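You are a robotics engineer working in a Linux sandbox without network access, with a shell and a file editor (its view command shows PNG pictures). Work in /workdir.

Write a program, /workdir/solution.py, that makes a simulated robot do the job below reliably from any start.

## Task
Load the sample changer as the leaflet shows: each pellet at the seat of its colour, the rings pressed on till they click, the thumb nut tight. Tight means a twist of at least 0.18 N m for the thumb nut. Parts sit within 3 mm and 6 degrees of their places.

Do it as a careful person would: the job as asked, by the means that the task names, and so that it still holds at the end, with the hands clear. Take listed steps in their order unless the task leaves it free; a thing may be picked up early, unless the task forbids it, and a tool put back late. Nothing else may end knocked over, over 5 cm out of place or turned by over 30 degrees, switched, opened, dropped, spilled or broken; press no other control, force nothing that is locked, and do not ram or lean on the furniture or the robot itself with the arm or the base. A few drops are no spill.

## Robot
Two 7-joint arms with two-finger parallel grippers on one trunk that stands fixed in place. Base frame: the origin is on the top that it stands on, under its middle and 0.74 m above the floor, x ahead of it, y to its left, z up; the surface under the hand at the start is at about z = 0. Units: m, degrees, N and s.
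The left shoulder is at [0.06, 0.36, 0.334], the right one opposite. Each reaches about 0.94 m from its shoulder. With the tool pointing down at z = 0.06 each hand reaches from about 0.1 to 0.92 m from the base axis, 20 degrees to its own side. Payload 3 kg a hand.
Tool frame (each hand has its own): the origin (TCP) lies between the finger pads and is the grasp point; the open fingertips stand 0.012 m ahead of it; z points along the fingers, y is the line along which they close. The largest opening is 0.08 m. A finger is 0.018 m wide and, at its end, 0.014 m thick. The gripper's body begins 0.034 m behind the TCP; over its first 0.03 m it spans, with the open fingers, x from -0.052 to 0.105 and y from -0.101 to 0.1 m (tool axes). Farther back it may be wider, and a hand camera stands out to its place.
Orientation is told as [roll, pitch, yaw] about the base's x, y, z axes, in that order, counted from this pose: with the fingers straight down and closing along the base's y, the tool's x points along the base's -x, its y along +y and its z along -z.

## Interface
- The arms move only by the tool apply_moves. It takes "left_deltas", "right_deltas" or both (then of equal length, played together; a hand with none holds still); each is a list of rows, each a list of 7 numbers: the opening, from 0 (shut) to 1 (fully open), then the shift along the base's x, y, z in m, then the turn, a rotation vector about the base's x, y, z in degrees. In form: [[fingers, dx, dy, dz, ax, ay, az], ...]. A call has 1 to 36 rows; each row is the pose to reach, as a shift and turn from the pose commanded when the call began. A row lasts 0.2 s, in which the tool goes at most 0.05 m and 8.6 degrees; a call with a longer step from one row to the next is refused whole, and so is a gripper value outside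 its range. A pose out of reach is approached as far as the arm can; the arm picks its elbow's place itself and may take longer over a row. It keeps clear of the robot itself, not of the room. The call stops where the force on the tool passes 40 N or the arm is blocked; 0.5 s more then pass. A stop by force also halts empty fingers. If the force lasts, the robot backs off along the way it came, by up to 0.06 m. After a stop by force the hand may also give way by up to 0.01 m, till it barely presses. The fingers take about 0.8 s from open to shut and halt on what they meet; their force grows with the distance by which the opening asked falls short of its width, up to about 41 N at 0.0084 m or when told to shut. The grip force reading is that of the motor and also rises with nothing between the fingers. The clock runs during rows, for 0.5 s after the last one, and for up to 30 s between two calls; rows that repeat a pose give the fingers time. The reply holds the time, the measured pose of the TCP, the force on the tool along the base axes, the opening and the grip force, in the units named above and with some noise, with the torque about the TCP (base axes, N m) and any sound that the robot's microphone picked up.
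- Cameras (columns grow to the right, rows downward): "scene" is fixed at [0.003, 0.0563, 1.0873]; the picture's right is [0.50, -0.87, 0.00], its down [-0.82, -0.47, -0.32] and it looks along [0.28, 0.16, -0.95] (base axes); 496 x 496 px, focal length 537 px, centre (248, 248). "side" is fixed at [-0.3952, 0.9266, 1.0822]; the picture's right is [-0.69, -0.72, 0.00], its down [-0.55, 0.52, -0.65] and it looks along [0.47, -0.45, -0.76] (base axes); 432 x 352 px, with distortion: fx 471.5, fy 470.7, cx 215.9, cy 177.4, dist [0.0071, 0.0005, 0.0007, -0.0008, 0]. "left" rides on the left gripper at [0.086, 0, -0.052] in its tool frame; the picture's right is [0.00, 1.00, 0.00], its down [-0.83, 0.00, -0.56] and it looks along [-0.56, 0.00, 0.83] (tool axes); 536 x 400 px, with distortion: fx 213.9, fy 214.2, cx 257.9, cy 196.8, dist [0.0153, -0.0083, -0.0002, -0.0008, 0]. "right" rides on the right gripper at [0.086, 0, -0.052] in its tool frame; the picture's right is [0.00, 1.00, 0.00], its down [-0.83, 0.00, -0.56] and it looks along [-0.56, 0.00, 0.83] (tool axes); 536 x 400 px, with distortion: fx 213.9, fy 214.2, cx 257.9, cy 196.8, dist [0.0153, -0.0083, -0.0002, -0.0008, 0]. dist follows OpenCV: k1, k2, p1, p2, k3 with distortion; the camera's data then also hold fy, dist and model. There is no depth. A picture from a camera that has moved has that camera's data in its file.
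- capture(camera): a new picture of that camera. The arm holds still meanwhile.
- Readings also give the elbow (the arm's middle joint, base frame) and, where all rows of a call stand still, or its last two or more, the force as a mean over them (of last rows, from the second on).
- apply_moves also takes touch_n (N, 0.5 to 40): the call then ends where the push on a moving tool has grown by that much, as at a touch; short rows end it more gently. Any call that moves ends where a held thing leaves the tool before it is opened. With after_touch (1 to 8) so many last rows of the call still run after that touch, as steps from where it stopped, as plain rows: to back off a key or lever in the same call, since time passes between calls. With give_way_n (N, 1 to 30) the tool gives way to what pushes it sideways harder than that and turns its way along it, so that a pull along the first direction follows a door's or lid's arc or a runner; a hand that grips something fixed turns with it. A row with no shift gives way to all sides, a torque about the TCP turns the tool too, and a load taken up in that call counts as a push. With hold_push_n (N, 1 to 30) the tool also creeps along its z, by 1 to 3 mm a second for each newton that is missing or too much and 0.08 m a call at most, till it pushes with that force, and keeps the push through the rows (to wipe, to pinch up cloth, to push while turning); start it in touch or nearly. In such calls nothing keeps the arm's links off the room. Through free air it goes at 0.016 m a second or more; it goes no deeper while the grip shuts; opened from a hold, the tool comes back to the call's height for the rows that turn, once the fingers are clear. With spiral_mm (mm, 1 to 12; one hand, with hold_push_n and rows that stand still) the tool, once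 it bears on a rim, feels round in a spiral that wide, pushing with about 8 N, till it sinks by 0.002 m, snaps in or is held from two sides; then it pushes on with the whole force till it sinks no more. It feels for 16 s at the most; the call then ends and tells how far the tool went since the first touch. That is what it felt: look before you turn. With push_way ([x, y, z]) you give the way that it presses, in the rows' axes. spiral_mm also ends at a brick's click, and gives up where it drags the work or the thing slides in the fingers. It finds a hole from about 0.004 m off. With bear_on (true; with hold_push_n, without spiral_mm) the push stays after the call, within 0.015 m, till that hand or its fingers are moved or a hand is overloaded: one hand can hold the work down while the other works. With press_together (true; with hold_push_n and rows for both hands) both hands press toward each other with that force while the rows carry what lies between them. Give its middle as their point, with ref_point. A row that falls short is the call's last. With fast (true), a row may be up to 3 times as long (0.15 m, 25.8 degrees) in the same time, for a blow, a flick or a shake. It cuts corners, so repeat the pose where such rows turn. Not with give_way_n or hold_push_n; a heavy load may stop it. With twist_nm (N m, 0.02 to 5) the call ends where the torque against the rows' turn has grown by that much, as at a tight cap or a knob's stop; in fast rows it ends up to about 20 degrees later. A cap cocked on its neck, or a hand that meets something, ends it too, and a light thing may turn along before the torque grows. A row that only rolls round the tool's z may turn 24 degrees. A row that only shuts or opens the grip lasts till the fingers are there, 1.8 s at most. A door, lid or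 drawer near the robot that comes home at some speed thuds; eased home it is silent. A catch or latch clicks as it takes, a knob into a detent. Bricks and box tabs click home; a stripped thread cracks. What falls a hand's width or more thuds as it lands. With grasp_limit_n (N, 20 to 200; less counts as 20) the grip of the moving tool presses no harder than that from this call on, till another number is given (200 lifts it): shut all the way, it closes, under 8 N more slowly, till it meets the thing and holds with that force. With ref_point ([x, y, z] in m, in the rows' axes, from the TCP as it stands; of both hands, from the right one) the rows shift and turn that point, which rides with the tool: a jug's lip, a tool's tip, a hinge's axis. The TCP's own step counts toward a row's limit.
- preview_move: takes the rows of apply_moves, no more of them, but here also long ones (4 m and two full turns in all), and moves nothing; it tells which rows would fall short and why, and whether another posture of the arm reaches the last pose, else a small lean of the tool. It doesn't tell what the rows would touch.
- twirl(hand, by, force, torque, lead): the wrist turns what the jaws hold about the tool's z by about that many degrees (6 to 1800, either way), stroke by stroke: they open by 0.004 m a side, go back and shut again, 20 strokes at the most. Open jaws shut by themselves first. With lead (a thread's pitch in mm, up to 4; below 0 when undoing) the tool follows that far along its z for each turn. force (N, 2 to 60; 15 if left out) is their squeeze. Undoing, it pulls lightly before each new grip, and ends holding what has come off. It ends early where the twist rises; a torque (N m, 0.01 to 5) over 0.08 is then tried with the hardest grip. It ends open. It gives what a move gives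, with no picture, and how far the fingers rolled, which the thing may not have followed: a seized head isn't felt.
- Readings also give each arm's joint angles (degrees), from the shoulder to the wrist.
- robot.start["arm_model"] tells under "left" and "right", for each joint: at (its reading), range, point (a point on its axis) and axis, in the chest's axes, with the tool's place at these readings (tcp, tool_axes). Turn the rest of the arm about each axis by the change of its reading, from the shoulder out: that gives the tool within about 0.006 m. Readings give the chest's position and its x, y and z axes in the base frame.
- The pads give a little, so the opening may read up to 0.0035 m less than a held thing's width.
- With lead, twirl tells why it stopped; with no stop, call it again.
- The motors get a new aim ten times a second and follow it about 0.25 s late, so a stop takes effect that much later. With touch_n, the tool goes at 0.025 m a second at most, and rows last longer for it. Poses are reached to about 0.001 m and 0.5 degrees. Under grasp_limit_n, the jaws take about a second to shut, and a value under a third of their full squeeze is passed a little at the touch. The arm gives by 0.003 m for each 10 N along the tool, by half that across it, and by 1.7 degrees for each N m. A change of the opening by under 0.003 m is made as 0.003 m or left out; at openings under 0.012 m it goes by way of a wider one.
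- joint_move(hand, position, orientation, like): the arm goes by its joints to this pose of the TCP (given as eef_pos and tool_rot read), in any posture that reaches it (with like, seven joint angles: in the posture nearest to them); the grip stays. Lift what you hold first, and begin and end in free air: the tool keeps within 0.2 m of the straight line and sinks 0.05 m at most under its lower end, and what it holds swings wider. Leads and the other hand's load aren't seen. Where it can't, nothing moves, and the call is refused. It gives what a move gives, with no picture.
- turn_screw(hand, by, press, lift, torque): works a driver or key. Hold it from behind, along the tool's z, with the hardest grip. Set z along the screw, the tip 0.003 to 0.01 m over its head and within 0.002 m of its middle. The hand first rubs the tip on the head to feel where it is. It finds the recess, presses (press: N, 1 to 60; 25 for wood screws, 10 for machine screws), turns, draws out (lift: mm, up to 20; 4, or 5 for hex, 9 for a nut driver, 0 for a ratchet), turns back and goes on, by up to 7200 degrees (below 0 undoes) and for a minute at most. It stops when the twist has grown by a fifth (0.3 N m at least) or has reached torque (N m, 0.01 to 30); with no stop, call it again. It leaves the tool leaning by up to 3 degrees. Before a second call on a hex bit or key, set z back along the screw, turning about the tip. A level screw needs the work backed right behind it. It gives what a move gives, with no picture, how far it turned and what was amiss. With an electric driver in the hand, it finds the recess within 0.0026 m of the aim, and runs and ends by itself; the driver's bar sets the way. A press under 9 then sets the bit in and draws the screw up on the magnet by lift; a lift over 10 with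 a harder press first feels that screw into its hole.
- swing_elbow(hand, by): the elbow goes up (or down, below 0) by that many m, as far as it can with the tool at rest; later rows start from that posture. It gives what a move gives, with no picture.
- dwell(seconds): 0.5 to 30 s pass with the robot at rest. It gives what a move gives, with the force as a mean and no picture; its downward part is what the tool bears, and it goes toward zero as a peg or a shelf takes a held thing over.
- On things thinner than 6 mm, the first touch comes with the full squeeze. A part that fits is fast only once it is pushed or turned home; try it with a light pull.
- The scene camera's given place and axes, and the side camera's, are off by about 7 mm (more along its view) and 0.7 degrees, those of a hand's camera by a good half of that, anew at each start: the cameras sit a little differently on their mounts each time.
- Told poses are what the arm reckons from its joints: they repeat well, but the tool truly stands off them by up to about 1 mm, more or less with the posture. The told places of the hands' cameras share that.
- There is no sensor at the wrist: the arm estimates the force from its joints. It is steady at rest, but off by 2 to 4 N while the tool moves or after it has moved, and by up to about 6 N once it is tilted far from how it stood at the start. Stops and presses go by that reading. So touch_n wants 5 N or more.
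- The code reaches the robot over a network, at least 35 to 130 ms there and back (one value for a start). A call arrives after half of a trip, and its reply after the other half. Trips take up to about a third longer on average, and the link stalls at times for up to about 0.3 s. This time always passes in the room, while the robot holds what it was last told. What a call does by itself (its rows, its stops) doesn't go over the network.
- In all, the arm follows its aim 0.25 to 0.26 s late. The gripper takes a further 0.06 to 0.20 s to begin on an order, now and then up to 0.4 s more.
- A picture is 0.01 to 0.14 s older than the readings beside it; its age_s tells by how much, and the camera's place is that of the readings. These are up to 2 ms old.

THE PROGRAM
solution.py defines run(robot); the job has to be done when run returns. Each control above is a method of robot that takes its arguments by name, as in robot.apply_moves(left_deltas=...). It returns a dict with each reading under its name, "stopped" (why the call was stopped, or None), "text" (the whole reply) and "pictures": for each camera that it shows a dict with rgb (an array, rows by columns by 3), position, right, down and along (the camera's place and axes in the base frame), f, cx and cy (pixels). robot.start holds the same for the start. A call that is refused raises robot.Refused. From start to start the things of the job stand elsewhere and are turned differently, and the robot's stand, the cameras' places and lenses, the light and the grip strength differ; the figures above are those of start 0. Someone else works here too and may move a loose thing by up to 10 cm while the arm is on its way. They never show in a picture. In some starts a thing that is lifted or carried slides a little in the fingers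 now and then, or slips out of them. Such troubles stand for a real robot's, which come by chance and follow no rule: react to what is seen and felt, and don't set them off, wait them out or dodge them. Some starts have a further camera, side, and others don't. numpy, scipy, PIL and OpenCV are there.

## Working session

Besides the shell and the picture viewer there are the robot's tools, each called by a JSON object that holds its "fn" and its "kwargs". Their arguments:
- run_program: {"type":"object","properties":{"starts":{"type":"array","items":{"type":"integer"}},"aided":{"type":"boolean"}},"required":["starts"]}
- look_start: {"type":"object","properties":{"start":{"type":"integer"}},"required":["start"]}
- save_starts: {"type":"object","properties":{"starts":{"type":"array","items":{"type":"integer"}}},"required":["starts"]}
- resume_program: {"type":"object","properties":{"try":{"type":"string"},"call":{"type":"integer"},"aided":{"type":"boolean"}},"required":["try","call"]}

Start 0 reads:
time: 0.0
left_eef_pos: [0.3732, 0.5652, 0.279]
left_tool_rot: [0.0, -0.1, 0.0]
left_ft_force: [0.0, 0.0, 0.0]
left_torque: [0.0, 0.0, 0.0]
left_gripper_width: 0.0801
left_grasp_force: 0.0
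left_joint angles: [-35.7, -26.9, 2.4, 154.2, 1.4, 52.6, -34.3]
left_elbow: [0.0062, 0.3169, 0.6531]
right_eef_pos: [0.5585, 0.076, 0.3567]
right_tool_rot: [0.0, 0.0, 0.0]
right_ft_force: [0.0, 0.0, 0.0]
right_torque: [0.0, 0.0, 0.0]
right_gripper_width: 0.0801
right_grasp_force: 0.2
right_joint angles: [37.1, 19.7, 4.9, 88.3, -1.7, 72.1, 42.2]
right_elbow: [0.203, -0.243, 0.6039]
chest position: [0.0001, 0.0001, 0.3339]
chest axes: [[1.0, -0.0004, 0.0], [0.0004, 1.0, 0.0], [0.0, 0.0, 1.0]]
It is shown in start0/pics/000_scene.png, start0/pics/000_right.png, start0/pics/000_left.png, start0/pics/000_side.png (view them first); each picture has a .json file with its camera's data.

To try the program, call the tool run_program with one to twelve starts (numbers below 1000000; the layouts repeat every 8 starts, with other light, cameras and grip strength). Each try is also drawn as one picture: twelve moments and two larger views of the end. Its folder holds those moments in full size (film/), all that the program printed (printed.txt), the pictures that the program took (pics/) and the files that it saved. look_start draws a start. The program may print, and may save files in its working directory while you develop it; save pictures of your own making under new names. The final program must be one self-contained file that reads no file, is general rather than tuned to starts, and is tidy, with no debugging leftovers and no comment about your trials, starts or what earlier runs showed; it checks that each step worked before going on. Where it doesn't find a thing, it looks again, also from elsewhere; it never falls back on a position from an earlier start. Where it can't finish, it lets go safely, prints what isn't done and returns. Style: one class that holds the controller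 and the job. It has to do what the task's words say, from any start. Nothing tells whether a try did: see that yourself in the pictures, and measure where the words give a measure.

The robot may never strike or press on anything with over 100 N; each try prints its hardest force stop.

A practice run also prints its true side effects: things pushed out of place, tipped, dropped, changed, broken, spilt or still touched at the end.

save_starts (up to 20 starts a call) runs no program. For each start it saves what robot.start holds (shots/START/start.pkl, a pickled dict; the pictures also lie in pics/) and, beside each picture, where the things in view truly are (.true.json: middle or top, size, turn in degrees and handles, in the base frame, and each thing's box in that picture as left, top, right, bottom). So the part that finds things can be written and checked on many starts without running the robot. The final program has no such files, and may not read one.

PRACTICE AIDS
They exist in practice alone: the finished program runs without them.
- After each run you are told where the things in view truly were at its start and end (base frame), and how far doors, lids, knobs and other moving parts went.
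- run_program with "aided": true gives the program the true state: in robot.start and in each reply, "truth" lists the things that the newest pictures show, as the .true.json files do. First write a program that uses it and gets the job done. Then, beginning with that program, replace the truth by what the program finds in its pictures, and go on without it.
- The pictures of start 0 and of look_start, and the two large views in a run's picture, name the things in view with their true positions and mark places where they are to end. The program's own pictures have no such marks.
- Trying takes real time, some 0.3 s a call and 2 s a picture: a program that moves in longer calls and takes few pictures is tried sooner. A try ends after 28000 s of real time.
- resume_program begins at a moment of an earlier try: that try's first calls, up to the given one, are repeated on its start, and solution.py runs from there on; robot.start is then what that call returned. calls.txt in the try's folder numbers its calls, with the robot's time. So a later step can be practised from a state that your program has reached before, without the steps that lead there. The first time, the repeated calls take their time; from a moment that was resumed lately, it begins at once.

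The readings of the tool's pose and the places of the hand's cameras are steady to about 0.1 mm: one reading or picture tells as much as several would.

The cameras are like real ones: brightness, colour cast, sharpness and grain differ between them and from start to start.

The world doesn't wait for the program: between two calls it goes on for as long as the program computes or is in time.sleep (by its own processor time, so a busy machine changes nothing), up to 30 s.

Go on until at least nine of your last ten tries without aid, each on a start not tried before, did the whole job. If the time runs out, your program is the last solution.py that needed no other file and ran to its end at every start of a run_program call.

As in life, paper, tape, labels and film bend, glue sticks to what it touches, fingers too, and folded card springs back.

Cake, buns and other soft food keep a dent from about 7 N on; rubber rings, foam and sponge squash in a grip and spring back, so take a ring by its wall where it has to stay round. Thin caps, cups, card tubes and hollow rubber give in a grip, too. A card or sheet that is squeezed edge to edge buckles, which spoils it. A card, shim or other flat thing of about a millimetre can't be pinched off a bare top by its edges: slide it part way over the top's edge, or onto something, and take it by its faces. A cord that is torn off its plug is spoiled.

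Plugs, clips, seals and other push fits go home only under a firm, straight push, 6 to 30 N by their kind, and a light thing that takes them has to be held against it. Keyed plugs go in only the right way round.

```bash
cd /workdir; ls -laR . | head -60; for f in start0/pics/*.json; do echo $f; cat $f; echo; done
```

```text
.:
total 16
drwxr-xr-x  4 agent agent 4096 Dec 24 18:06 .
drwxr-xr-x 22 root  root  4096 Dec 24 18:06 ..
drwxr-xr-x  2 agent agent 4096 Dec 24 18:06 pics
drwxr-xr-x  3 agent agent 4096 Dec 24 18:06 start0

./pics:
total 8
drwxr-xr-x 2 agent agent 4096 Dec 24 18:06 .
drwxr-xr-x 4 agent agent 4096 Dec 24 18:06 ..

./start0:
total 12
drwxr-xr-x 3 agent agent 4096 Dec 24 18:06 .
drwxr-xr-x 4 agent agent 4096 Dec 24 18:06 ..
drwxr-xr-x 2 agent agent 4096 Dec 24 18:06 pics

./start0/pics:
total 1240
drwxr-xr-x 2 agent agent   4096 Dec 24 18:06 .
drwxr-xr-x 3 agent agent   4096 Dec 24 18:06 ..
-rw-r--r-- 1 agent agent    276 Jan  1  1970 000_left.json
-rw-r--r-- 1 agent agent 341056 Jan  1  1970 000_left.png
-rw-r--r-- 1 agent agent    271 Jan  1  1970 000_right.json
-rw-r--r-- 1 agent agent 228747 Jan  1  1970 000_right.png
-rw-r--r-- 1 agent agent    196 Jan  1  1970 000_scene.json
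-rw-r--r-- 1 agent agent 419065 Jan  1  1970 000_scene.png
-rw-r--r-- 1 agent agent    277 Jan  1  1970 000_side.json
-rw-r--r-- 1 agent agent 248291 Jan  1  1970 000_side.png
start0/pics/000_left.json
{"position": [0.2871, 0.5645, 0.3322], "right": [-0.0006, 1.0, 0.0013], "down": [0.8261, -0.0003, 0.5635], "along": [0.5635, 0.0014, -0.8261], "f": 213.9, "cx": 257.9, "cy": 196.8, "fy": 214.2, "dist": [0.0153, -0.0083, -0.0002, -0.0008, 0], "model": "radial", "age_s": 0.046}
start0/pics/000_right.json
{"position": [0.4708, 0.0761, 0.4082], "right": [-0.0003, 1.0, -0.0], "down": [0.8271, 0.0003, 0.562], "along": [0.562, 0.0002, -0.8271], "f": 213.9, "cx": 257.9, "cy": 196.8, "fy": 214.2, "dist": [0.0153, -0.0083, -0.0002, -0.0008, 0], "model": "radial", "age_s": 0.028}
start0/pics/000_scene.json
{"position": [0.003, 0.0563, 1.0873], "right": [0.4977, -0.8673, 0.0], "down": [-0.8214, -0.4714, -0.321], "along": [0.2784, 0.1598, -0.9471], "f": 536.8, "cx": 248.0, "cy": 248.0, "age_s": 0.039}
start0/pics/000_side.json
{"position": [-0.3952, 0.9266, 1.0822], "right": [-0.6911, -0.7228, 0.0], "down": [-0.5476, 0.5236, -0.6526], "along": [0.4717, -0.451, -0.7577], "f": 471.5, "cx": 215.9, "cy": 177.4, "fy": 470.7, "dist": [0.0071, 0.0005, 0.0007, -0.0008, 0], "model": "radial", "age_s": 0.023}
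```

View /workdir/start0/pics/000_scene.png

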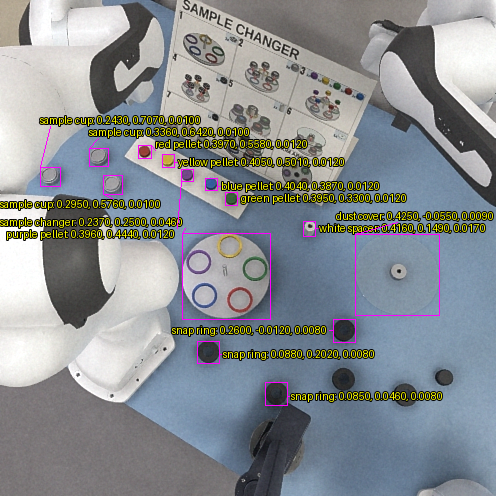

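View /workdir/start0/pics/000_right.png

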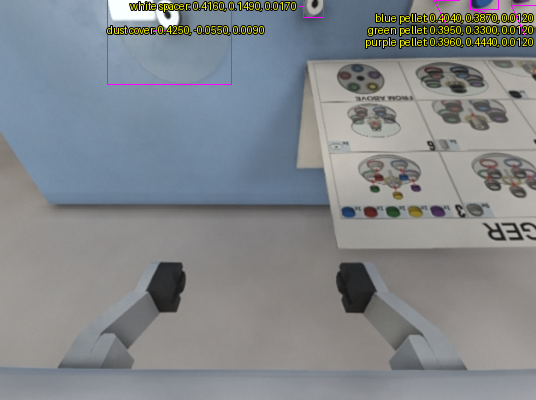

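View /workdir/start0/pics/000_left.png

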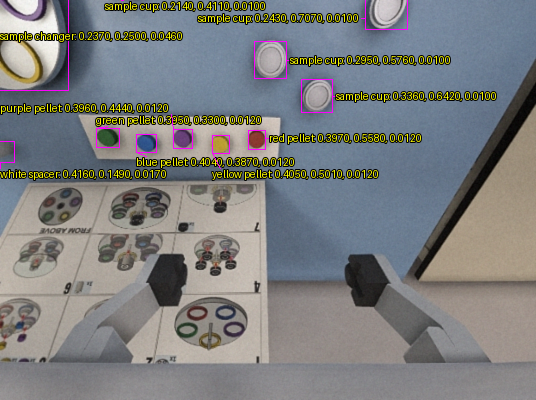

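View /workdir/start0/pics/000_side.png

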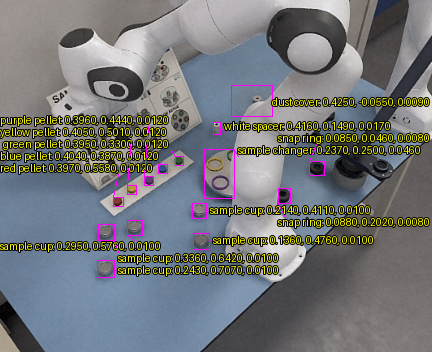

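{"fn": "save_starts", "kwargs": {"starts": [0,1,2,3,4,5,6,7,8,9,10,11,12,13,14,15]}}

```text
shots/0: start.pkl, pics/000_scene.true.json, pics/000_right.true.json, pics/000_left.true.json, pics/000_side.true.json
shots/1: start.pkl, pics/000_scene.true.json, pics/000_right.true.json, pics/000_left.true.json, pics/000_side.true.json
shots/2: start.pkl, pics/000_scene.true.json, pics/000_right.true.json, pics/000_left.true.json, pics/000_side.true.json
shots/3: start.pkl, pics/000_scene.true.json, pics/000_right.true.json, pics/000_left.true.json, pics/000_side.true.json
shots/4: start.pkl, pics/000_scene.true.json, pics/000_right.true.json, pics/000_left.true.json, pics/000_side.true.json
shots/5: start.pkl, pics/000_scene.true.json, pics/000_right.true.json, pics/000_left.true.json, pics/000_side.true.json
shots/6: start.pkl, pics/000_scene.true.json, pics/000_right.true.json, pics/000_left.true.json, pics/000_side.true.json
shots/7: start.pkl, pics/000_scene.true.json, pics/000_right.true.json, pics/000_left.true.json, pics/000_side.true.json
shots/8: start.pkl, pics/000_scene.true.json, pics/000_right.true.json, pics/000_left.true.json, pics/000_side.true.json
shots/9: start.pkl, pics/000_scene.true.json, pics/000_right.true.json, pics/000_left.true.json, pics/000_side.true.json
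shots/10: start.pkl, pics/000_scene.true.json, pics/000_right.true.json, pics/000_left.true.json, pics/000_side.true.json
shots/11: start.pkl, pics/000_scene.true.json, pics/000_right.true.json, pics/000_left.true.json, pics/000_side.true.json
shots/12: start.pkl, pics/000_scene.true.json, pics/000_right.true.json, pics/000_left.true.json, pics/000_side.true.json
shots/13: start.pkl, pics/000_scene.true.json, pics/000_right.true.json, pics/000_left.true.json, pics/000_side.true.json
shots/14: start.pkl, pics/000_scene.true.json, pics/000_right.true.json, pics/000_left.true.json, pics/000_side.true.json
shots/15: start.pkl, pics/000_scene.true.json, pics/000_right.true.json, pics/000_left.true.json, pics/000_side.true.json
```

```bash
cd /workdir; nproc; free -g; python3 -c "
import sys,numpy,scipy,cv2,PIL;print(sys.version,numpy.__version__,scipy.__version__,cv2.__version__,PIL.__version__)"; pip list 2>/dev/null | head -50
```

```text
2
               total        used        free      shared  buff/cache   available
Mem:               3           0           3           0           0           3
Swap:              0           0           0
3.13.15 (main, Aug  5 2026, 12:25:43) [GCC 15.3.0] 2.3.5 1.16.1 4.12.0 12.3.0
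```

```bash
cd /workdir; ls -R shots/0; cat shots/0/pics/000_scene.true.json; echo; cat shots/0/pics/000_side.true.json; echo; python3 -c "
import pickle
s=pickle.load(open('shots/0/start.pkl','rb'))
for k,v in s.items():
    if k=='pictures':
        for c,p in v.items():
            print(c,{a:(b.shape if a=='rgb' else b) for a,b in p.items()})
    else: print(k,repr(v))
"
```

```text
shots/0:
pics
start.pkl

shots/0/pics:
000_left.json
000_left.png
000_left.true.json
000_right.json
000_right.png
000_right.true.json
000_scene.json
000_scene.png
000_scene.true.json
000_side.json
000_side.png
000_side.true.json
{"time_s": 0.0, "things": [{"name": "sample changer", "centre": [0.237, 0.25, 0.046], "size": [0.18, 0.18, 0.091], "yaw": -103.0, "tilt": 0, "foot_top_z": [0.0, 0.091], "box": [182, 233, 270, 319]}, {"name": "sample cup", "centre": [0.214, 0.411, 0.01], "size": [0.04, 0.04, 0.02], "yaw": -94.0, "tilt": 0, "foot_top_z": [0.0, 0.02]}, {"name": "blue pellet", "centre": [0.404, 0.387, 0.012], "size": [0.026, 0.026, 0.012], "yaw": -91.0, "tilt": 0, "foot_top_z": [0.006, 0.018], "box": [205, 178, 217, 190]}, {"name": "sample cup", "centre": [0.136, 0.476, 0.01], "size": [0.04, 0.04, 0.02], "yaw": -80.0, "tilt": 0, "foot_top_z": [0.0, 0.02]}, {"name": "red pellet", "centre": [0.397, 0.558, 0.012], "size": [0.026, 0.026, 0.012], "yaw": -91.0, "tilt": 0, "foot_top_z": [0.006, 0.018], "box": [138, 145, 151, 158]}, {"name": "sample cup", "centre": [0.295, 0.576, 0.01], "size": [0.04, 0.04, 0.02], "yaw": -92.0, "tilt": 0, "foot_top_z": [0.0, 0.02], "box": [103, 175, 122, 194]}, {"name": "green pellet", "centre": [0.395, 0.33, 0.012], "size": [0.026, 0.026, 0.012], "yaw": -91.0, "tilt": 0, "foot_top_z": [0.006, 0.018], "box": [225, 192, 237, 205]}, {"name": "sample cup", "centre":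 [0.336, 0.642, 0.01], "size": [0.04, 0.04, 0.02], "yaw": -117.0, "tilt": 0, "foot_top_z": [0.0, 0.02], "box": [89, 148, 108, 166]}, {"name": "yellow pellet", "centre": [0.405, 0.501, 0.012], "size": [0.026, 0.026, 0.012], "yaw": -91.0, "tilt": 0, "foot_top_z": [0.006, 0.018], "box": [162, 154, 174, 167]}, {"name": "sample cup", "centre": [0.243, 0.707, 0.01], "size": [0.04, 0.04, 0.02], "yaw": -108.0, "tilt": 0, "foot_top_z": [0.0, 0.02], "box": [40, 167, 60, 186]}, {"name": "purple pellet", "centre": [0.396, 0.444, 0.012], "size": [0.026, 0.026, 0.012], "yaw": -91.0, "tilt": 0, "foot_top_z": [0.006, 0.018], "box": [181, 169, 193, 181]}, {"name": "white spacer", "centre": [0.416, 0.149, 0.017], "size": [0.022, 0.021, 0.034], "yaw": -103.0, "tilt": 0, "foot_top_z": [0.0, 0.034], "box": [303, 221, 315, 236]}, {"name": "dust cover", "centre": [0.425, -0.055, 0.009], "size": [0.176, 0.176, 0.018], "yaw": -74.0, "tilt": 0, "foot_top_z": [0.0, 0.018], "box": [355, 234, 439, 315]}, {"name": "snap ring", "centre": [0.088, 0.202, 0.008], "size": [0.042, 0.042, 0.017], "yaw": 167.0, "tilt": 0, "foot_top_z": [0.0, 0.017], "box": [197, 341, 219, 363]}, {"name": "snap ring", "centre": [0.26, -0.012, 0.008], "size": [0.042, 0.042, 0.017], "yaw": -179.0, "tilt": 0, "foot_top_z": [0.0, 0.017], "box": [333, 319, 355, 342]}, {"name": "snap ring", "centre": [0.085, 0.046, 0.008], "size": [0.042, 0.042, 0.017], "yaw": 169.0, "tilt": 0, "foot_top_z": [0.0, 0.017], "box": [265, 382, 287, 405]}]}
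{"time_s": 0.0, "things": [{"name": "sample changer", "centre": [0.237, 0.25, 0.046], "size": [0.18, 0.18, 0.091], "yaw": -103.0, "tilt": 0, "foot_top_z": [0.0, 0.091], "box": [204, 149, 234, 198]}, {"name": "sample cup", "centre": [0.214, 0.411, 0.01], "size": [0.04, 0.04, 0.02], "yaw": -94.0, "tilt": 0, "foot_top_z": [0.0, 0.02], "box": [192, 203, 206, 218]}, {"name": "blue pellet", "centre": [0.404, 0.387, 0.012], "size": [0.026, 0.026, 0.012], "yaw": -91.0, "tilt": 0, "foot_top_z": [0.006, 0.018], "box": [158, 164, 167, 173]}, {"name": "sample cup", "centre": [0.136, 0.476, 0.01], "size": [0.04, 0.04, 0.02], "yaw": -80.0, "tilt": 0, "foot_top_z": [0.0, 0.02], "box": [193, 233, 209, 249]}, {"name": "red pellet", "centre": [0.397, 0.558, 0.012], "size": [0.026, 0.026, 0.012], "yaw": -91.0, "tilt": 0, "foot_top_z": [0.006, 0.018], "box": [113, 197, 123, 206]}, {"name": "sample cup", "centre": [0.295, 0.576, 0.01], "size": [0.04, 0.04, 0.02], "yaw": -92.0, "tilt": 0, "foot_top_z": [0.0, 0.02], "box": [127, 220, 142, 235]}, {"name": "green pellet", "centre": [0.395, 0.33, 0.012], "size": [0.026, 0.026, 0.012], "yaw": -91.0, "tilt": 0, "foot_top_z": [0.006, 0.018], "box": [175, 156, 183, 165]}, {"name": "sample cup", "centre": [0.336, 0.642, 0.01], "size": [0.04, 0.04, 0.02], "yaw": -117.0, "tilt": 0, "foot_top_z": [0.0, 0.02], "box": [98, 224, 114, 240]}, {"name": "yellow pellet", "centre": [0.405, 0.501, 0.012], "size": [0.026, 0.026, 0.012], "yaw": -91.0, "tilt": 0, "foot_top_z": [0.006, 0.018], "box": [127, 185, 136, 194]}, {"name": "sample cup", "centre": [0.243, 0.707, 0.01], "size": [0.04, 0.04, 0.02], "yaw": -108.0, "tilt": 0, "foot_top_z": [0.0, 0.02], "box": [97, 260, 114, 277]}, {"name": "purple pellet", "centre": [0.396, 0.444, 0.012], "size": [0.026, 0.026, 0.012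], "yaw": -91.0, "tilt": 0, "foot_top_z": [0.006, 0.018], "box": [144, 176, 153, 185]}, {"name": "white spacer", "centre": [0.416, 0.149, 0.017], "size": [0.022, 0.021, 0.034], "yaw": -103.0, "tilt": 0, "foot_top_z": [0.0, 0.034], "box": [213, 122, 220, 134]}, {"name": "dust cover", "centre": [0.425, -0.055, 0.009], "size": [0.176, 0.176, 0.018], "yaw": -74.0, "tilt": 0, "foot_top_z": [0.0, 0.018], "box": [231, 85, 272, 116]}, {"name": "snap ring", "centre": [0.088, 0.202, 0.008], "size": [0.042, 0.042, 0.017], "yaw": 167.0, "tilt": 0, "foot_top_z": [0.0, 0.017], "box": [278, 188, 290, 203]}, {"name": "snap ring", "centre": [0.26, -0.012, 0.008], "size": [0.042, 0.042, 0.017], "yaw": -179.0, "tilt": 0, "foot_top_z": [0.0, 0.017]}, {"name": "snap ring", "centre": [0.085, 0.046, 0.008], "size": [0.042, 0.042, 0.017], "yaw": 169.0, "tilt": 0, "foot_top_z": [0.0, 0.017], "box": [309, 161, 324, 175]}]}
stopped None
text 'time: 0.0\nleft_eef_pos: [0.3732, 0.5652, 0.279]\nleft_tool_rot: [0.0, -0.1, 0.0]\nleft_ft_force: [0.0, 0.0, 0.0]\nleft_torque: [0.0, 0.0, 0.0]\nleft_gripper_width: 0.0801\nleft_grasp_force: 0.0\nleft_joint angles: [-35.7, -26.9, 2.4, 154.2, 1.4, 52.6, -34.3]\nleft_elbow: [0.0062, 0.3169, 0.6531]\nright_eef_pos: [0.5585, 0.076, 0.3567]\nright_tool_rot: [0.0, 0.0, 0.0]\nright_ft_force: [0.0, 0.0, 0.0]\nright_torque: [0.0, 0.0, 0.0]\nright_gripper_width: 0.0801\nright_grasp_force: 0.2\nright_joint angles: [37.1, 19.7, 4.9, 88.3, -1.7, 72.1, 42.2]\nright_elbow: [0.203, -0.243, 0.6039]\nchest position: [0.0001, 0.0001, 0.3339]\nchest axes: [[1.0, -0.0004, 0.0], [0.0004, 1.0, 0.0], [0.0, 0.0, 1.0]]'
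time 0.0
left_eef_pos [0.3732, 0.5652, 0.279]
left_tool_rot [0.0, -0.1, 0.0]
left_ft_force [0.0, 0.0, 0.0]
left_torque [0.0, 0.0, 0.0]
left_gripper_width 0.0801
left_grasp_force 0.0
left_joint angles [-35.7, -26.9, 2.4, 154.2, 1.4, 52.6, -34.3]
left_elbow [0.0062, 0.3169, 0.6531]
right_eef_pos [0.5585, 0.076, 0.3567]
right_tool_rot [0.0, 0.0, 0.0]
right_ft_force [0.0, 0.0, 0.0]
right_torque [0.0, 0.0, 0.0]
right_gripper_width 0.0801
right_grasp_force 0.2
right_joint angles [37.1, 19.7, 4.9, 88.3, -1.7, 72.1, 42.2]
right_elbow [0.203, -0.243, 0.6039]
chest position [0.0001, 0.0001, 0.3339]
chest axes [[1.0, -0.0004, 0.0], [0.0004, 1.0, 0.0], [0.0, 0.0, 1.0]]
scene {'position': array([0.003 , 0.0563, 1.0873]), 'right': array([ 0.4977, -0.8673,  0.    ]), 'down': array([-0.8214, -0.4714, -0.321 ]), 'along': array([ 0.2784,  0.1598, -0.9471]), 'f': 536.8, 'cx': 248.0, 'cy': 248.0, 'age_s': 0.039, 'rgb': (496, 496, 3)}
right {'position': array([0.4708, 0.0761, 0.4082]), 'right': array([-3.e-04,  1.e+00, -0.e+00]), 'down': array([8.271e-01, 3.000e-04, 5.620e-01]), 'along': array([ 5.620e-01,  2.000e-04, -8.271e-01]), 'f': 213.9, 'cx': 257.9, 'cy': 196.8, 'fy': 214.2, 'dist': array([ 0.0153, -0.0083, -0.0002, -0.0008,  0.    ]), 'model': 'radial', 'age_s': 0.028, 'rgb': (400, 536, 3)}
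left {'position': array([0.2871, 0.5645, 0.3322]), 'right': array([-6.0e-04,  1.0e+00,  1.3e-03]), 'down': array([ 8.261e-01, -3.000e-04,  5.635e-01]), 'along': array([ 0.5635,  0.0014, -0.8261]), 'f': 213.9, 'cx': 257.9, 'cy': 196.8, 'fy': 214.2, 'dist': array([ 0.0153, -0.0083, -0.0002, -0.0008,  0.    ]), 'model': 'radial', 'age_s': 0.046, 'rgb': (400, 536, 3)}
side {'position': array([-0.3952,  0.9266,  1.0822]), 'right': array([-0.6911, -0.7228,  0.    ]), 'down': array([-0.5476,  0.5236, -0.6526]), 'along': array([ 0.4717, -0.451 , -0.7577]), 'f': 471.5, 'cx': 215.9, 'cy': 177.4, 'fy': 470.7, 'dist': array([ 0.0071,  0.0005,  0.0007, -0.0008,  0.    ]), 'model': 'radial', 'age_s': 0.023, 'rgb': (352, 432, 3)}
arm_model {'left': {'at': [-35.68, -26.93, 2.41, 154.23, 1.38, 52.59, -34.33], 'range': [[-164.0, 164.0], [-99.0, 99.0], [-164.0, 164.0], [6.0, 174.0], [-164.0, 164.0], [-33.0, 179.0], [-209.0, 119.0]], 'point': [[0.06, 0.36, 0.0], [0.06, 0.36, 0.0], [-0.0562, 0.2765, 0.2818], [0.0055, 0.3166, 0.3191], [0.2999, 0.5156, 0.1519], [0.2999, 0.5156, 0.1519], [0.3727, 0.5653, 0.045]], 'axis': [[0.0, 0.0, -1.0], [-0.5833, 0.8122, 0.0], [0.3678, 0.2642, -0.8916], [-0.5524, 0.8334, 0.019], [-0.6565, -0.4489, 0.6062], [-0.5646, 0.8254, -0.0001], [-0.0014, -0.0008, 1.0]], 'slides': [False, False, False, False, False, False, False], 'tcp': [0.3729, 0.5654, -0.055], 'tool_axes': [[-1.0, -0.0007, -0.0014], [-0.0007, 1.0, 0.0008], [0.0014, 0.0008, -1.0]]}, 'right': {'at': [37.06, 19.75, 4.94, 88.28, -1.75, 72.07, 42.24], 'range': [[-164.0, 164.0], [-99.0, 99.0], [-164.0, 164.0], [6.0, 174.0], [-164.0, 164.0], [-33.0, 179.0], [-209.0, 119.0]], 'point': [[0.06, -0.36, 0.0], [0.06, -0.36, 0.0], [0.1452, -0.2957, 0.2974], [0.2027, -0.2434, 0.2697], [0.4936, 0.0175, 0.2297], [0.4936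, 0.0175, 0.2297], [0.5587, 0.0766, 0.1227]], 'axis': [[0.0, 0.0, 1.0], [-0.6026, 0.798, 0.0], [0.2697, 0.2036, 0.9412], [-0.665, 0.7462, 0.0291], [0.7042, 0.6396, -0.3083], [-0.6723, 0.7403, 0.0], [-0.0003, -0.0002, -1.0]], 'slides': [False, False, False, False, False, False, False], 'tcp': [0.5587, 0.0766, 0.0227], 'tool_axes': [[-1.0, -0.0001, 0.0003], [-0.0001, 1.0, -0.0002], [-0.0003, -0.0002, -1.0]]}}
```

```bash
cd /workdir; mkdir -p tmp; cat > mont.py <<'E'
import pickle,sys,numpy as np,cv2
def load(i): return pickle.load(open(f'shots/{i}/start.pkl','rb'))
if __name__=='__main__':
    for name,rng in (('a',range(0,4)),('b',range(4,8))):
        ims=[cv2.resize(load(i)['pictures']['scene']['rgb'],(744,744),interpolation=cv2.INTER_CUBIC) for i in rng]
        m=np.vstack([np.hstack(ims[:2]),np.hstack(ims[2:])])
        cv2.imwrite(f'tmp/m_{name}.png',m[...,::-1])
    for i in range(16):
        s=load(i); print(i,list(s['pictures']),s['left_eef_pos'],s['left_tool_rot'],s['right_eef_pos'],s['right_tool_rot'],s['pictures']['scene']['position'],s['pictures']['scene']['rgb'].shape,s['pictures']['scene']['f'],s['pictures']['left']['rgb'].shape,s['pictures']['left']['f'], s['chest position'])
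E
python3 mont.py
```

```text
0 ['scene', 'right', 'left', 'side'] [0.3732, 0.5652, 0.279] [0.0, -0.1, 0.0] [0.5585, 0.076, 0.3567] [0.0, 0.0, 0.0] [0.003  0.0563 1.0873] (496, 496, 3) 536.8 (400, 536, 3) 213.9 [0.0001, 0.0001, 0.3339]
1 ['scene', 'right', 'left', 'side'] [0.6085, -0.0096, 0.3016] [0.0, 0.0, 0.0] [0.3882, -0.5642, 0.3465] [0.0, 0.1, 0.1] [ 0.3144 -0.0262  1.1074] (496, 496, 3) 459.2 (400, 536, 3) 213.9 [0.0001, 0.0001, 0.3342]
2 ['scene', 'right', 'left', 'side'] [0.3899, 0.5112, 0.2652] [0.0, 0.0, 0.0] [0.5499, 0.1054, 0.3178] [0.1, 0.0, 0.0] [0.2833 0.1177 1.507 ] (496, 496, 3) 657.0 (400, 536, 3) 213.9 [-0.0, -0.0001, 0.3341]
3 ['scene', 'right', 'left', 'side'] [0.4155, 0.5445, 0.334] [0.0, 0.0, 0.0] [0.5524, 0.088, 0.2975] [0.0, 0.0, 0.1] [0.6222 0.408  1.1117] (496, 496, 3) 511.1 (400, 536, 3) 213.9 [0.0001, -0.0, 0.3339]
4 ['scene', 'right', 'left', 'side'] [0.4296, 0.5165, 0.3448] [0.0, 0.1, 0.0] [0.4812, 0.0591, 0.2725] [0.0, 0.0, 0.0] [0.6599 0.3325 1.0861] (496, 496, 3) 428.8 (400, 536, 3) 213.9 [0.0, -0.0002, 0.334]
5 ['scene', 'right', 'left', 'side'] [0.5484, -0.022, 0.324] [0.0, 0.0, 0.0] [0.3455, -0.4902, 0.3349] [0.0, 0.0, 0.0] [ 0.6885 -0.3883  1.103 ] (496, 496, 3) 468.8 (400, 536, 3) 213.9 [-0.0002, 0.0001, 0.3339]
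6 ['scene', 'right', 'left', 'side'] [0.3906, 0.5463, 0.2541] [0.0, 0.0, 0.0] [0.535, 0.0893, 0.2839] [0.0, 0.0, 0.0] [0.7337 0.4297 1.4243] (496, 496, 3) 681.4 (400, 536, 3) 213.9 [0.0001, 0.0001, 0.3341]
7 ['scene', 'right', 'left', 'side'] [0.4221, 0.5408, 0.3574] [0.0, 0.0, 0.0] [0.567, 0.0487, 0.3259] [0.0, 0.0, 0.0] [0.289  0.0451 1.1314] (496, 496, 3) 510.5 (400, 536, 3) 213.9 [0.0, -0.0002, 0.334]
8 ['scene', 'right', 'left', 'side'] [0.4779, 0.5062, 0.2853] [0.0, -0.2, 0.1] [0.5549, 0.0662, 0.2734] [0.0, 0.0, 0.0] [0.1151 0.0415 1.1108] (496, 496, 3) 576.6 (400, 536, 3) 213.9 [-0.0001, 0.0001, 0.3339]
9 ['scene', 'right', 'left', 'side'] [0.4843, -0.0296, 0.3242] [0.0, 0.0, 0.0] [0.443, -0.5044, 0.3578] [0.0, 0.0, 0.0] [0.0966 0.0182 1.0354] (496, 496, 3) 465.3 (400, 536, 3) 213.9 [-0.0001, 0.0, 0.3339]
10 ['scene', 'right', 'left', 'side'] [0.4136, 0.5095, 0.3579] [0.0, 0.0, 0.0] [0.5567, 0.0568, 0.2991] [0.0, 0.0, 0.0] [0.5849 0.1985 1.1447] (496, 496, 3) 480.4 (400, 536, 3) 213.9 [0.0001, 0.0, 0.3339]
11 ['scene', 'right', 'left', 'side'] [0.4228, 0.4938, 0.309] [0.0, 0.0, 0.0] [0.5572, 0.0531, 0.2936] [0.0, 0.0, 0.0] [ 0.3287 -0.0848  1.4782] (496, 496, 3) 681.4 (400, 536, 3) 213.9 [-0.0001, -0.0002, 0.3338]
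12 ['scene', 'right', 'left', 'side'] [0.4583, 0.4916, 0.2942] [-0.1, 0.1, 0.0] [0.5513, 0.0944, 0.3467] [0.0, 0.1, 0.0] [ 0.1259 -0.2407  1.3874] (496, 496, 3) 638.4 (400, 536, 3) 213.9 [0.0, -0.0002, 0.334]
13 ['scene', 'right', 'left', 'side'] [0.6078, -0.0214, 0.3286] [0.1, 0.0, 0.0] [0.43, -0.5161, 0.3314] [0.0, -0.1, 0.1] [ 0.2871 -0.0111  1.1553] (496, 496, 3) 438.1 (400, 536, 3) 213.9 [-0.0, 0.0, 0.3341]
14 ['scene', 'right', 'left', 'side'] [0.4174, 0.51, 0.2574] [0.1, 0.0, -0.1] [0.5306, 0.0297, 0.3242] [0.0, 0.0, 0.0] [ 0.5592 -0.083   1.4498] (496, 496, 3) 648.3 (400, 536, 3) 213.9 [0.0002, -0.0, 0.3339]
15 ['scene', 'right', 'left', 'side'] [0.4499, 0.4989, 0.3158] [0.0, 0.0, 0.1] [0.5519, 0.0951, 0.3517] [0.0, 0.0, 0.0] [ 0.0374 -0.093   1.4218] (496, 496, 3) 576.7 (400, 536, 3) 213.9 [0.0, 0.0001, 0.3343]
```

View /workdir/tmp/m_a.png

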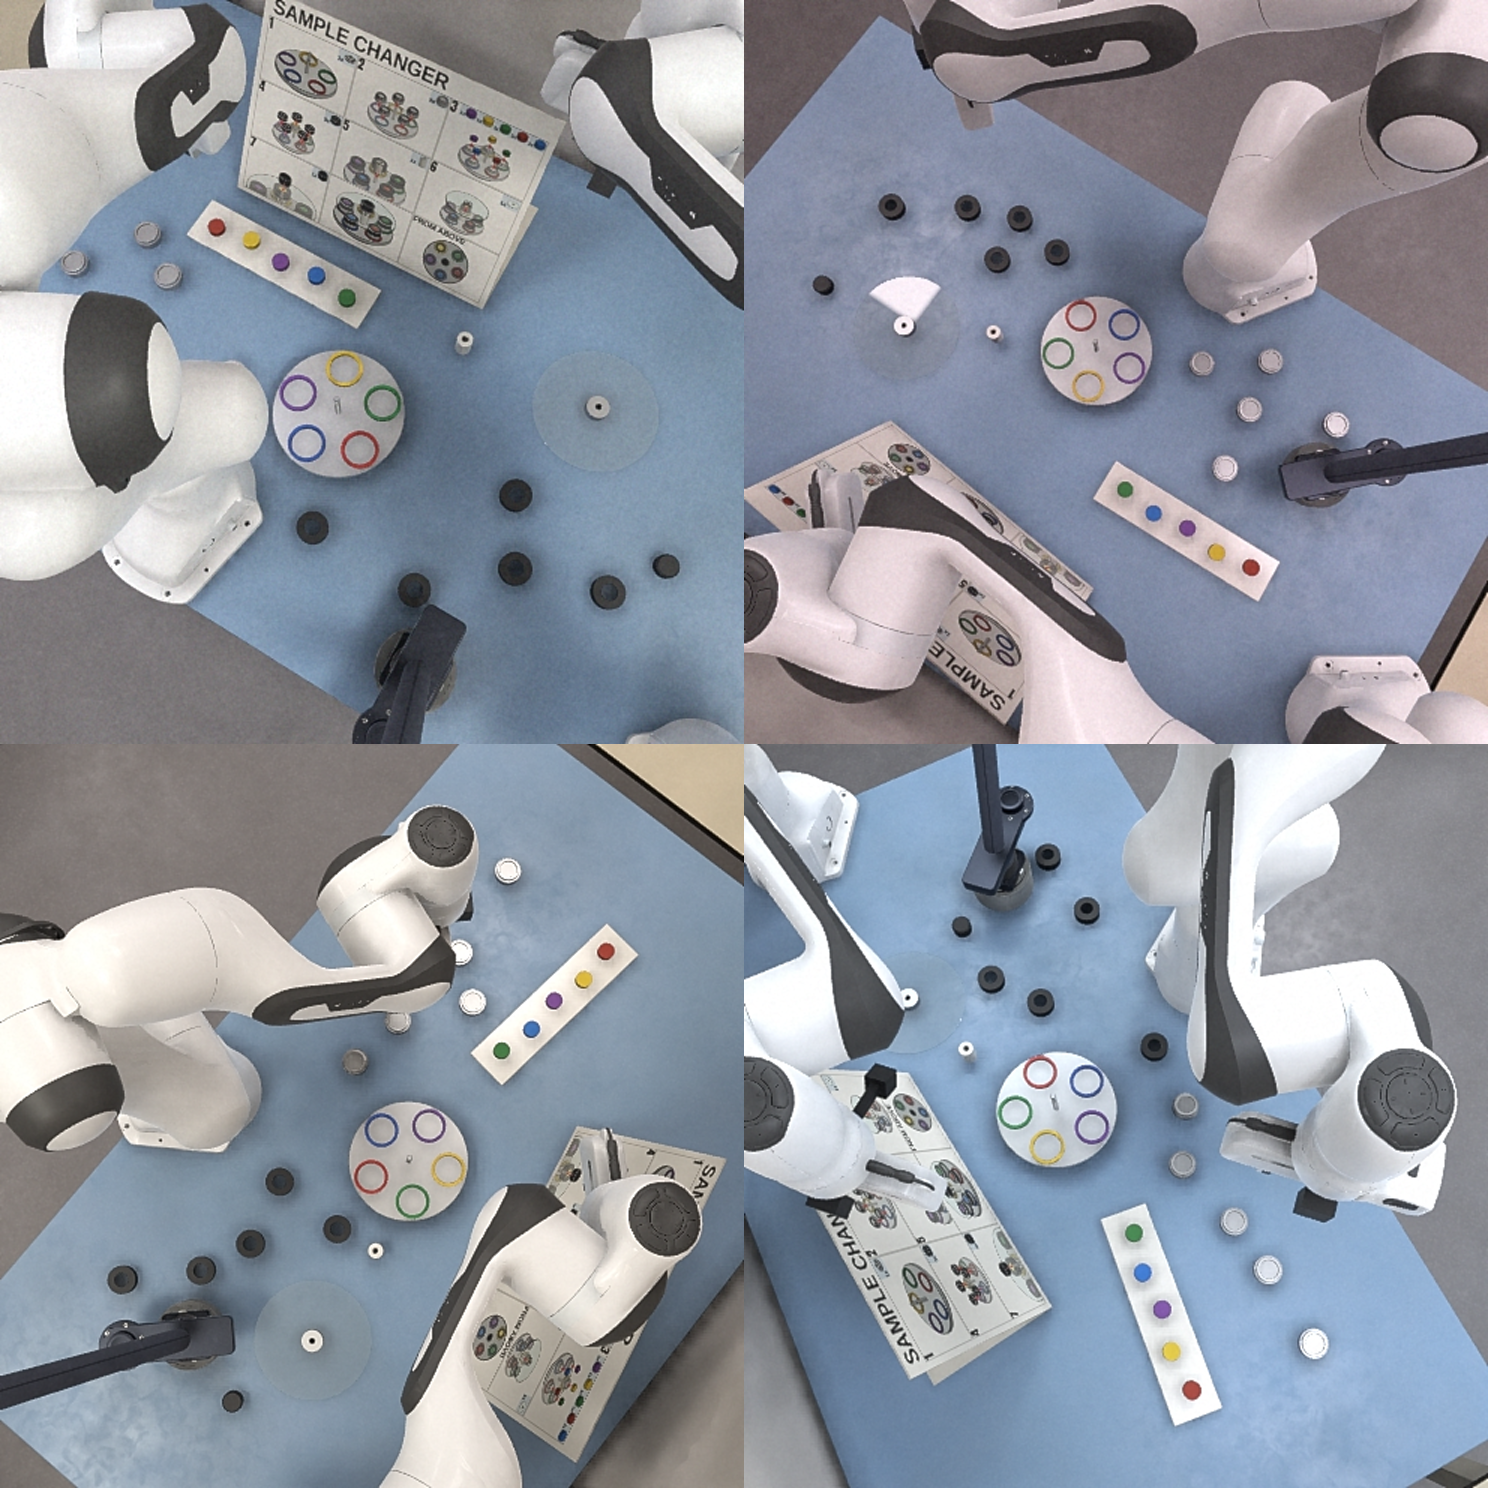

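View /workdir/tmp/m_b.png

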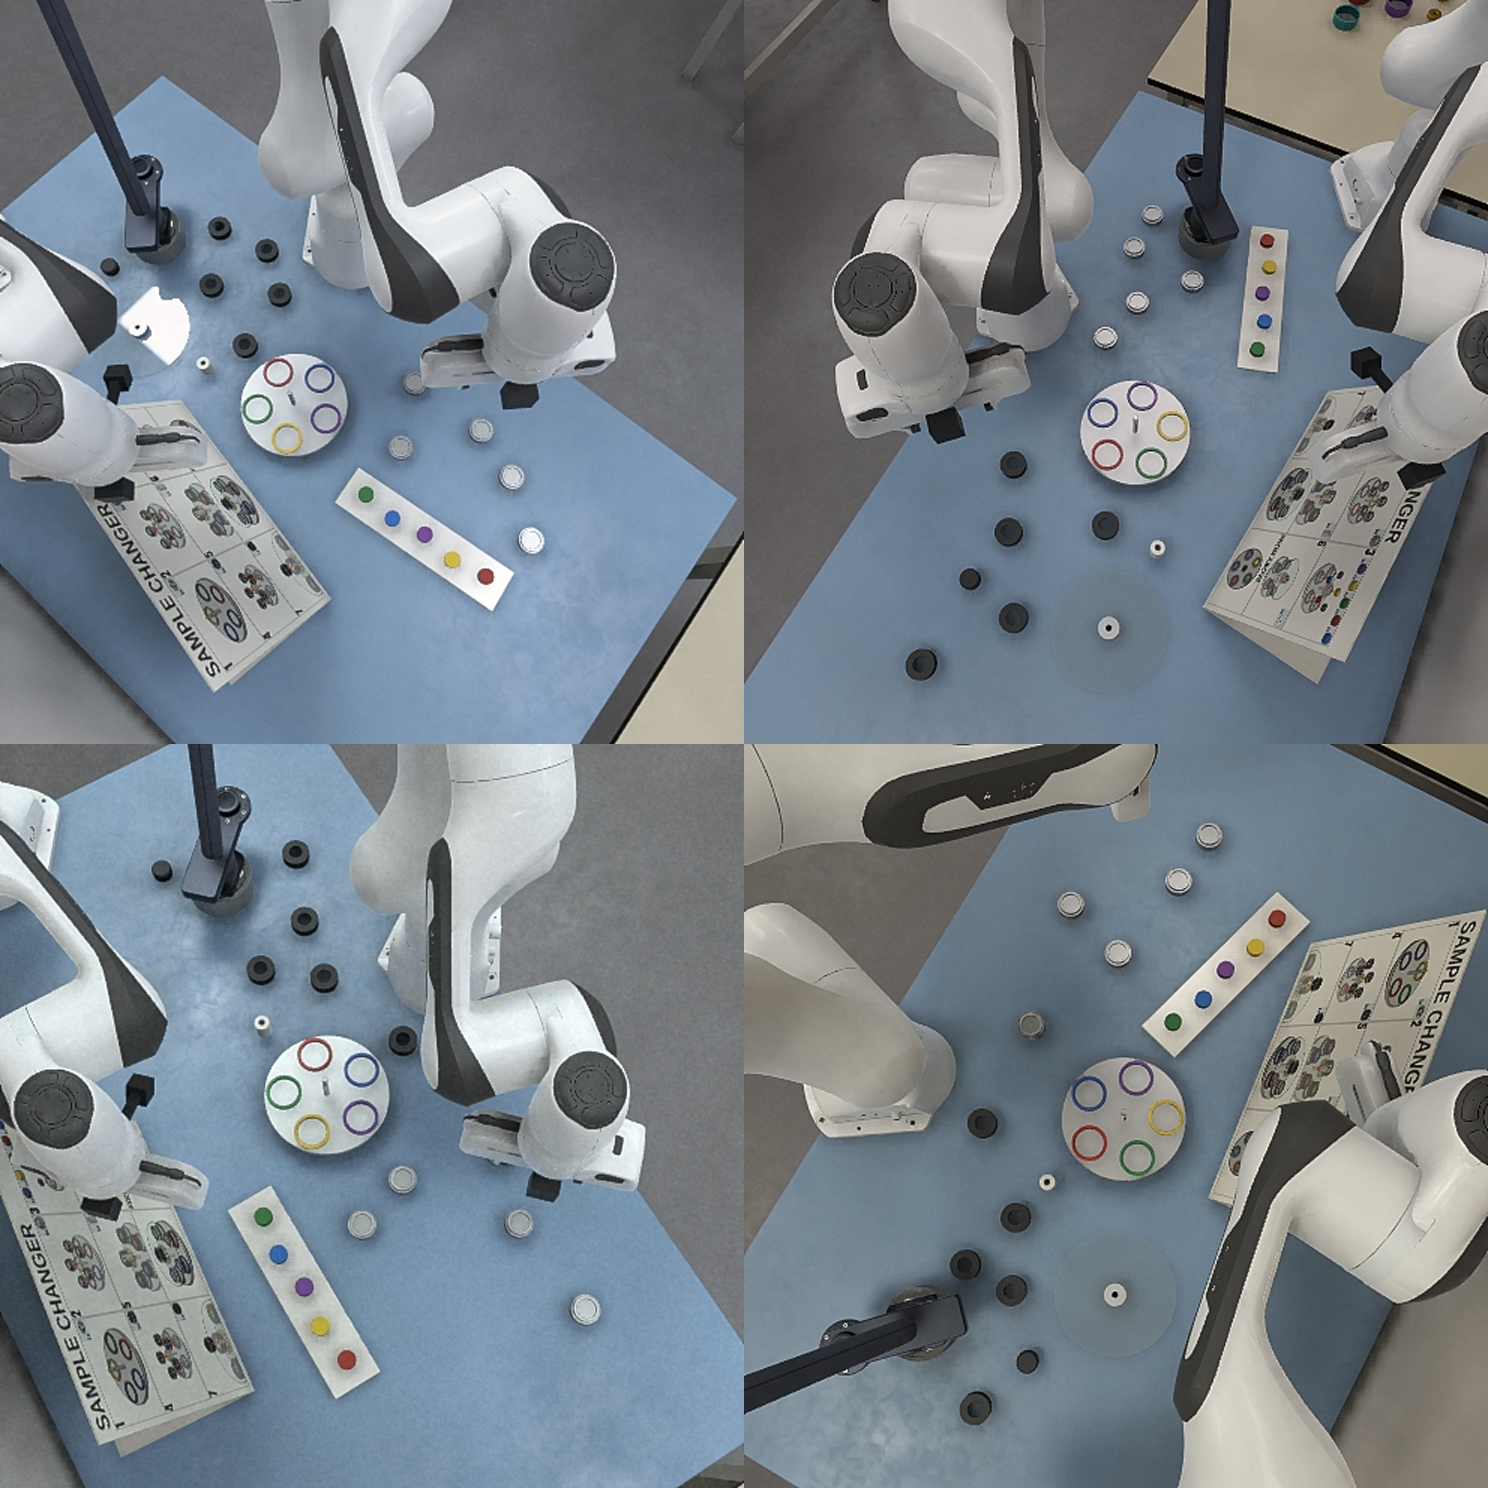

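```bash
cd /workdir; cat > truth.py <<'E'
import json,glob
def truth(i):
    out={}
    for f in glob.glob(f'shots/{i}/pics/*.true.json'):
        for t in json.load(open(f))['things']:
            out[(t['name'],tuple(t['centre']))]=t
    return sorted(out.values(),key=lambda t:t['name'])
if __name__=='__main__':
    for i in list(range(10)):
        print('---',i)
        d={}
        for t in truth(i): d.setdefault(t['name'],[]).append(t)
        for n,l in d.items():
            print(' ',n,[(t['centre'][0],t['centre'][1],int(t['yaw'])) for t in l], (l[0]['size'],l[0]['foot_top_z']) if i<2 else '', [k for k in l[0] if k not in('name','centre','size','yaw','tilt','foot_top_z','box')] or '')
E
python3 truth.py
```

```text
--- 0
  blue pellet [(0.404, 0.387, -91)] ([0.026, 0.026, 0.012], [0.006, 0.018]) 
  dust cover [(0.425, -0.055, -74)] ([0.176, 0.176, 0.018], [0.0, 0.018]) 
  green pellet [(0.395, 0.33, -91)] ([0.026, 0.026, 0.012], [0.006, 0.018]) 
  purple pellet [(0.396, 0.444, -91)] ([0.026, 0.026, 0.012], [0.006, 0.018]) 
  red pellet [(0.397, 0.558, -91)] ([0.026, 0.026, 0.012], [0.006, 0.018]) 
  sample changer [(0.237, 0.25, -103)] ([0.18, 0.18, 0.091], [0.0, 0.091]) 
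  sample cup [(0.214, 0.411, -94), (0.136, 0.476, -80), (0.295, 0.576, -92), (0.336, 0.642, -117), (0.243, 0.707, -108)] ([0.04, 0.04, 0.02], [0.0, 0.02]) 
  snap ring [(0.088, 0.202, 167), (0.26, -0.012, -179), (0.085, 0.046, 169)] ([0.042, 0.042, 0.017], [0.0, 0.017]) 
  white spacer [(0.416, 0.149, -103)] ([0.022, 0.021, 0.034], [0.0, 0.034]) 
  yellow pellet [(0.405, 0.501, -91)] ([0.026, 0.026, 0.012], [0.006, 0.018]) 
--- 1
  blue pellet [(0.262, 0.008, -43)] ([0.026, 0.026, 0.012], [0.006, 0.018]) 
  dust cover [(0.601, -0.368, -36)] ([0.176, 0.176, 0.018], [0.0, 0.018]) 
  green pellet [(0.298, -0.037, -43)] ([0.026, 0.026, 0.012], [0.006, 0.018]) 
  purple pellet [(0.214, 0.04, -43)] ([0.026, 0.026, 0.012], [0.006, 0.018]) 
  red pellet [(0.131, 0.118, -43)] ([0.026, 0.026, 0.012], [0.006, 0.018]) 
  sample changer [(0.3, -0.263, -59)] ([0.18, 0.18, 0.091], [0.0, 0.091]) 
  sample cup [(0.135, -0.211, -50), (0.136, -0.039, -31), (0.076, -0.122, -68), (0.024, -0.193, -48), (-0.055, -0.071, -56)] ([0.04, 0.04, 0.02], [0.0, 0.02]) 
  snap ring [(0.332, -0.446, -132), (0.433, -0.453, -155), (0.467, -0.554, -157)] ([0.042, 0.042, 0.017], [0.0, 0.017]) 
  white spacer [(0.457, -0.324, -50)] ([0.022, 0.021, 0.034], [0.0, 0.034]) 
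  yellow pellet [(0.178, 0.085, -43)] ([0.026, 0.026, 0.012], [0.006, 0.018]) 
--- 2
  blue pellet [(0.555, 0.409, -142)]  
  dust cover [(0.176, -0.028, -135)]  
  green pellet [(0.505, 0.38, -142)]  
  purple pellet [(0.595, 0.45, -142)]  
  red pellet [(0.685, 0.52, -142)]  
  sample changer [(0.345, 0.223, -144)]  
  sample cup [(0.279, 0.385, -133), (0.351, 0.442, -100), (0.458, 0.541, -124), (0.469, 0.46, -114), (0.548, 0.665, -141)]  
  snap ring [(0.148, 0.212, 163), (0.228, 0.133, 149), (0.096, 0.124, 114)]  
  white spacer [(0.283, 0.095, -148)]  
  yellow pellet [(0.645, 0.479, -142)]  
--- 3
  blue pellet [(0.537, 0.409, -142)]  
  dust cover [(0.244, -0.068, -134)]  
  green pellet [(0.487, 0.38, -142)]  
  purple pellet [(0.577, 0.45, -142)]  
  red pellet [(0.667, 0.52, -142)]  
  sample changer [(0.348, 0.215, -120)]  
  sample cup [(0.28, 0.397, -170), (0.368, 0.418, -110), (0.427, 0.513, -105), (0.479, 0.578, -146), (0.557, 0.664, -112)]  
  snap ring [(0.202, 0.324, 155), (0.186, 0.132, 100), (0.008, 0.15, 147)]  
  white spacer [(0.301, 0.054, -119)]  
  yellow pellet [(0.627, 0.478, -142)]  
--- 4
  blue pellet [(0.55, 0.386, -129)]  
  dust cover [(0.18, -0.031, -138)]  
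  green pellet [(0.508, 0.346, -129)]  
  purple pellet [(0.58, 0.435, -129)]  
  red pellet [(0.652, 0.523, -129)]  
  sample changer [(0.348, 0.238, -139)]  
  sample cup [(0.324, 0.447, -103), (0.435, 0.411, -136), (0.418, 0.55, -113), (0.5, 0.589, -120), (0.604, 0.604, -123)]  
  snap ring [(0.134, 0.221, 154), (0.228, 0.156, 127), (0.042, 0.201, 149)]  
  white spacer [(0.264, 0.087, -128)]  
  yellow pellet [(0.622, 0.474, -129)]  
--- 5
  blue pellet [(0.206, 0.034, -27)]  
  dust cover [(0.61, -0.383, -43)]  
  green pellet [(0.254, 0.001, -27)]  
  purple pellet [(0.152, 0.053, -27)]  
  red pellet [(0.05, 0.105, -27)]  
  sample changer [(0.335, -0.251, -47)]  
  sample cup [(0.149, -0.243, -61), (0.099, -0.168, -22), (0.088, -0.058, -13), (-0.014, -0.136, -18), (-0.072, -0.08, -75)]  
  snap ring [(0.463, -0.342, -148), (0.323, -0.455, -109), (0.426, -0.489, -123)]  
  white spacer [(0.524, -0.278, -67)]  
  yellow pellet [(0.105, 0.086, -27)]  
--- 6
  blue pellet [(0.533, 0.243, -135)]  
  dust cover [(0.238, -0.098, -111)]  
  green pellet [(0.487, 0.208, -135)]  
  purple pellet [(0.567, 0.289, -135)]  
  red pellet [(0.647, 0.37, -135)]  
  sample changer [(0.296, 0.249, -131)]  
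  sample cup [(0.464, 0.345, -169), (0.388, 0.384, -155), (0.315, 0.51, -135), (0.409, 0.556, -150), (0.503, 0.668, -112)]  
  snap ring [(0.182, 0.334, 119), (0.113, 0.196, 161), (0.123, 0.099, 165)]  
  white spacer [(0.214, 0.13, -130)]  
  yellow pellet [(0.613, 0.324, -135)]  
--- 7
  blue pellet [(0.513, 0.342, -151)]  
  dust cover [(0.268, -0.038, -135)]  
  green pellet [(0.46, 0.321, -151)]  
  purple pellet [(0.559, 0.377, -151)]  
  red pellet [(0.658, 0.433, -151)]  
  sample changer [(0.348, 0.199, -141)]  
  sample cup [(0.255, 0.374, -160), (0.41, 0.447, -167), (0.362, 0.541, -122), (0.531, 0.533, -110), (0.598, 0.591, -100)]  
  snap ring [(0.148, 0.251, 173), (0.16, 0.105, 113), (0.128, 0.007, 143)]  
  white spacer [(0.218, 0.14, -150)]  
  yellow pellet [(0.613, 0.398, -151)]  
--- 8
  blue pellet [(0.404, 0.387, -91)]  
  dust cover [(0.425, -0.055, -74)]  
  green pellet [(0.395, 0.33, -91)]  
  purple pellet [(0.396, 0.444, -91)]  
  red pellet [(0.397, 0.558, -91)]  
  sample changer [(0.237, 0.25, -103)]  
  sample cup [(0.214, 0.411, -94), (0.136, 0.476, -80), (0.295, 0.576, -92), (0.336, 0.642, -117), (0.243, 0.707, -108)]  
  snap ring [(0.088, 0.202, 167), (0.26, -0.012, -179), (0.085, 0.046, 169)]  
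  white spacer [(0.416, 0.149, -103)]  
  yellow pellet [(0.405, 0.501, -91)]  
--- 9
  blue pellet [(0.262, 0.008, -43)]  
  dust cover [(0.601, -0.368, -36)]  
  green pellet [(0.298, -0.037, -43)]  
  purple pellet [(0.214, 0.04, -43)]  
  red pellet [(0.131, 0.118, -43)]  
  sample changer [(0.3, -0.263, -59)]  
  sample cup [(0.135, -0.211, -50), (0.136, -0.039, -31), (0.076, -0.122, -68), (0.024, -0.193, -48), (-0.055, -0.071, -56)]  
  snap ring [(0.332, -0.446, -132), (0.433, -0.453, -155), (0.467, -0.554, -157)]  
  white spacer [(0.457, -0.324, -50)]  
  yellow pellet [(0.178, 0.085, -43)]  
```

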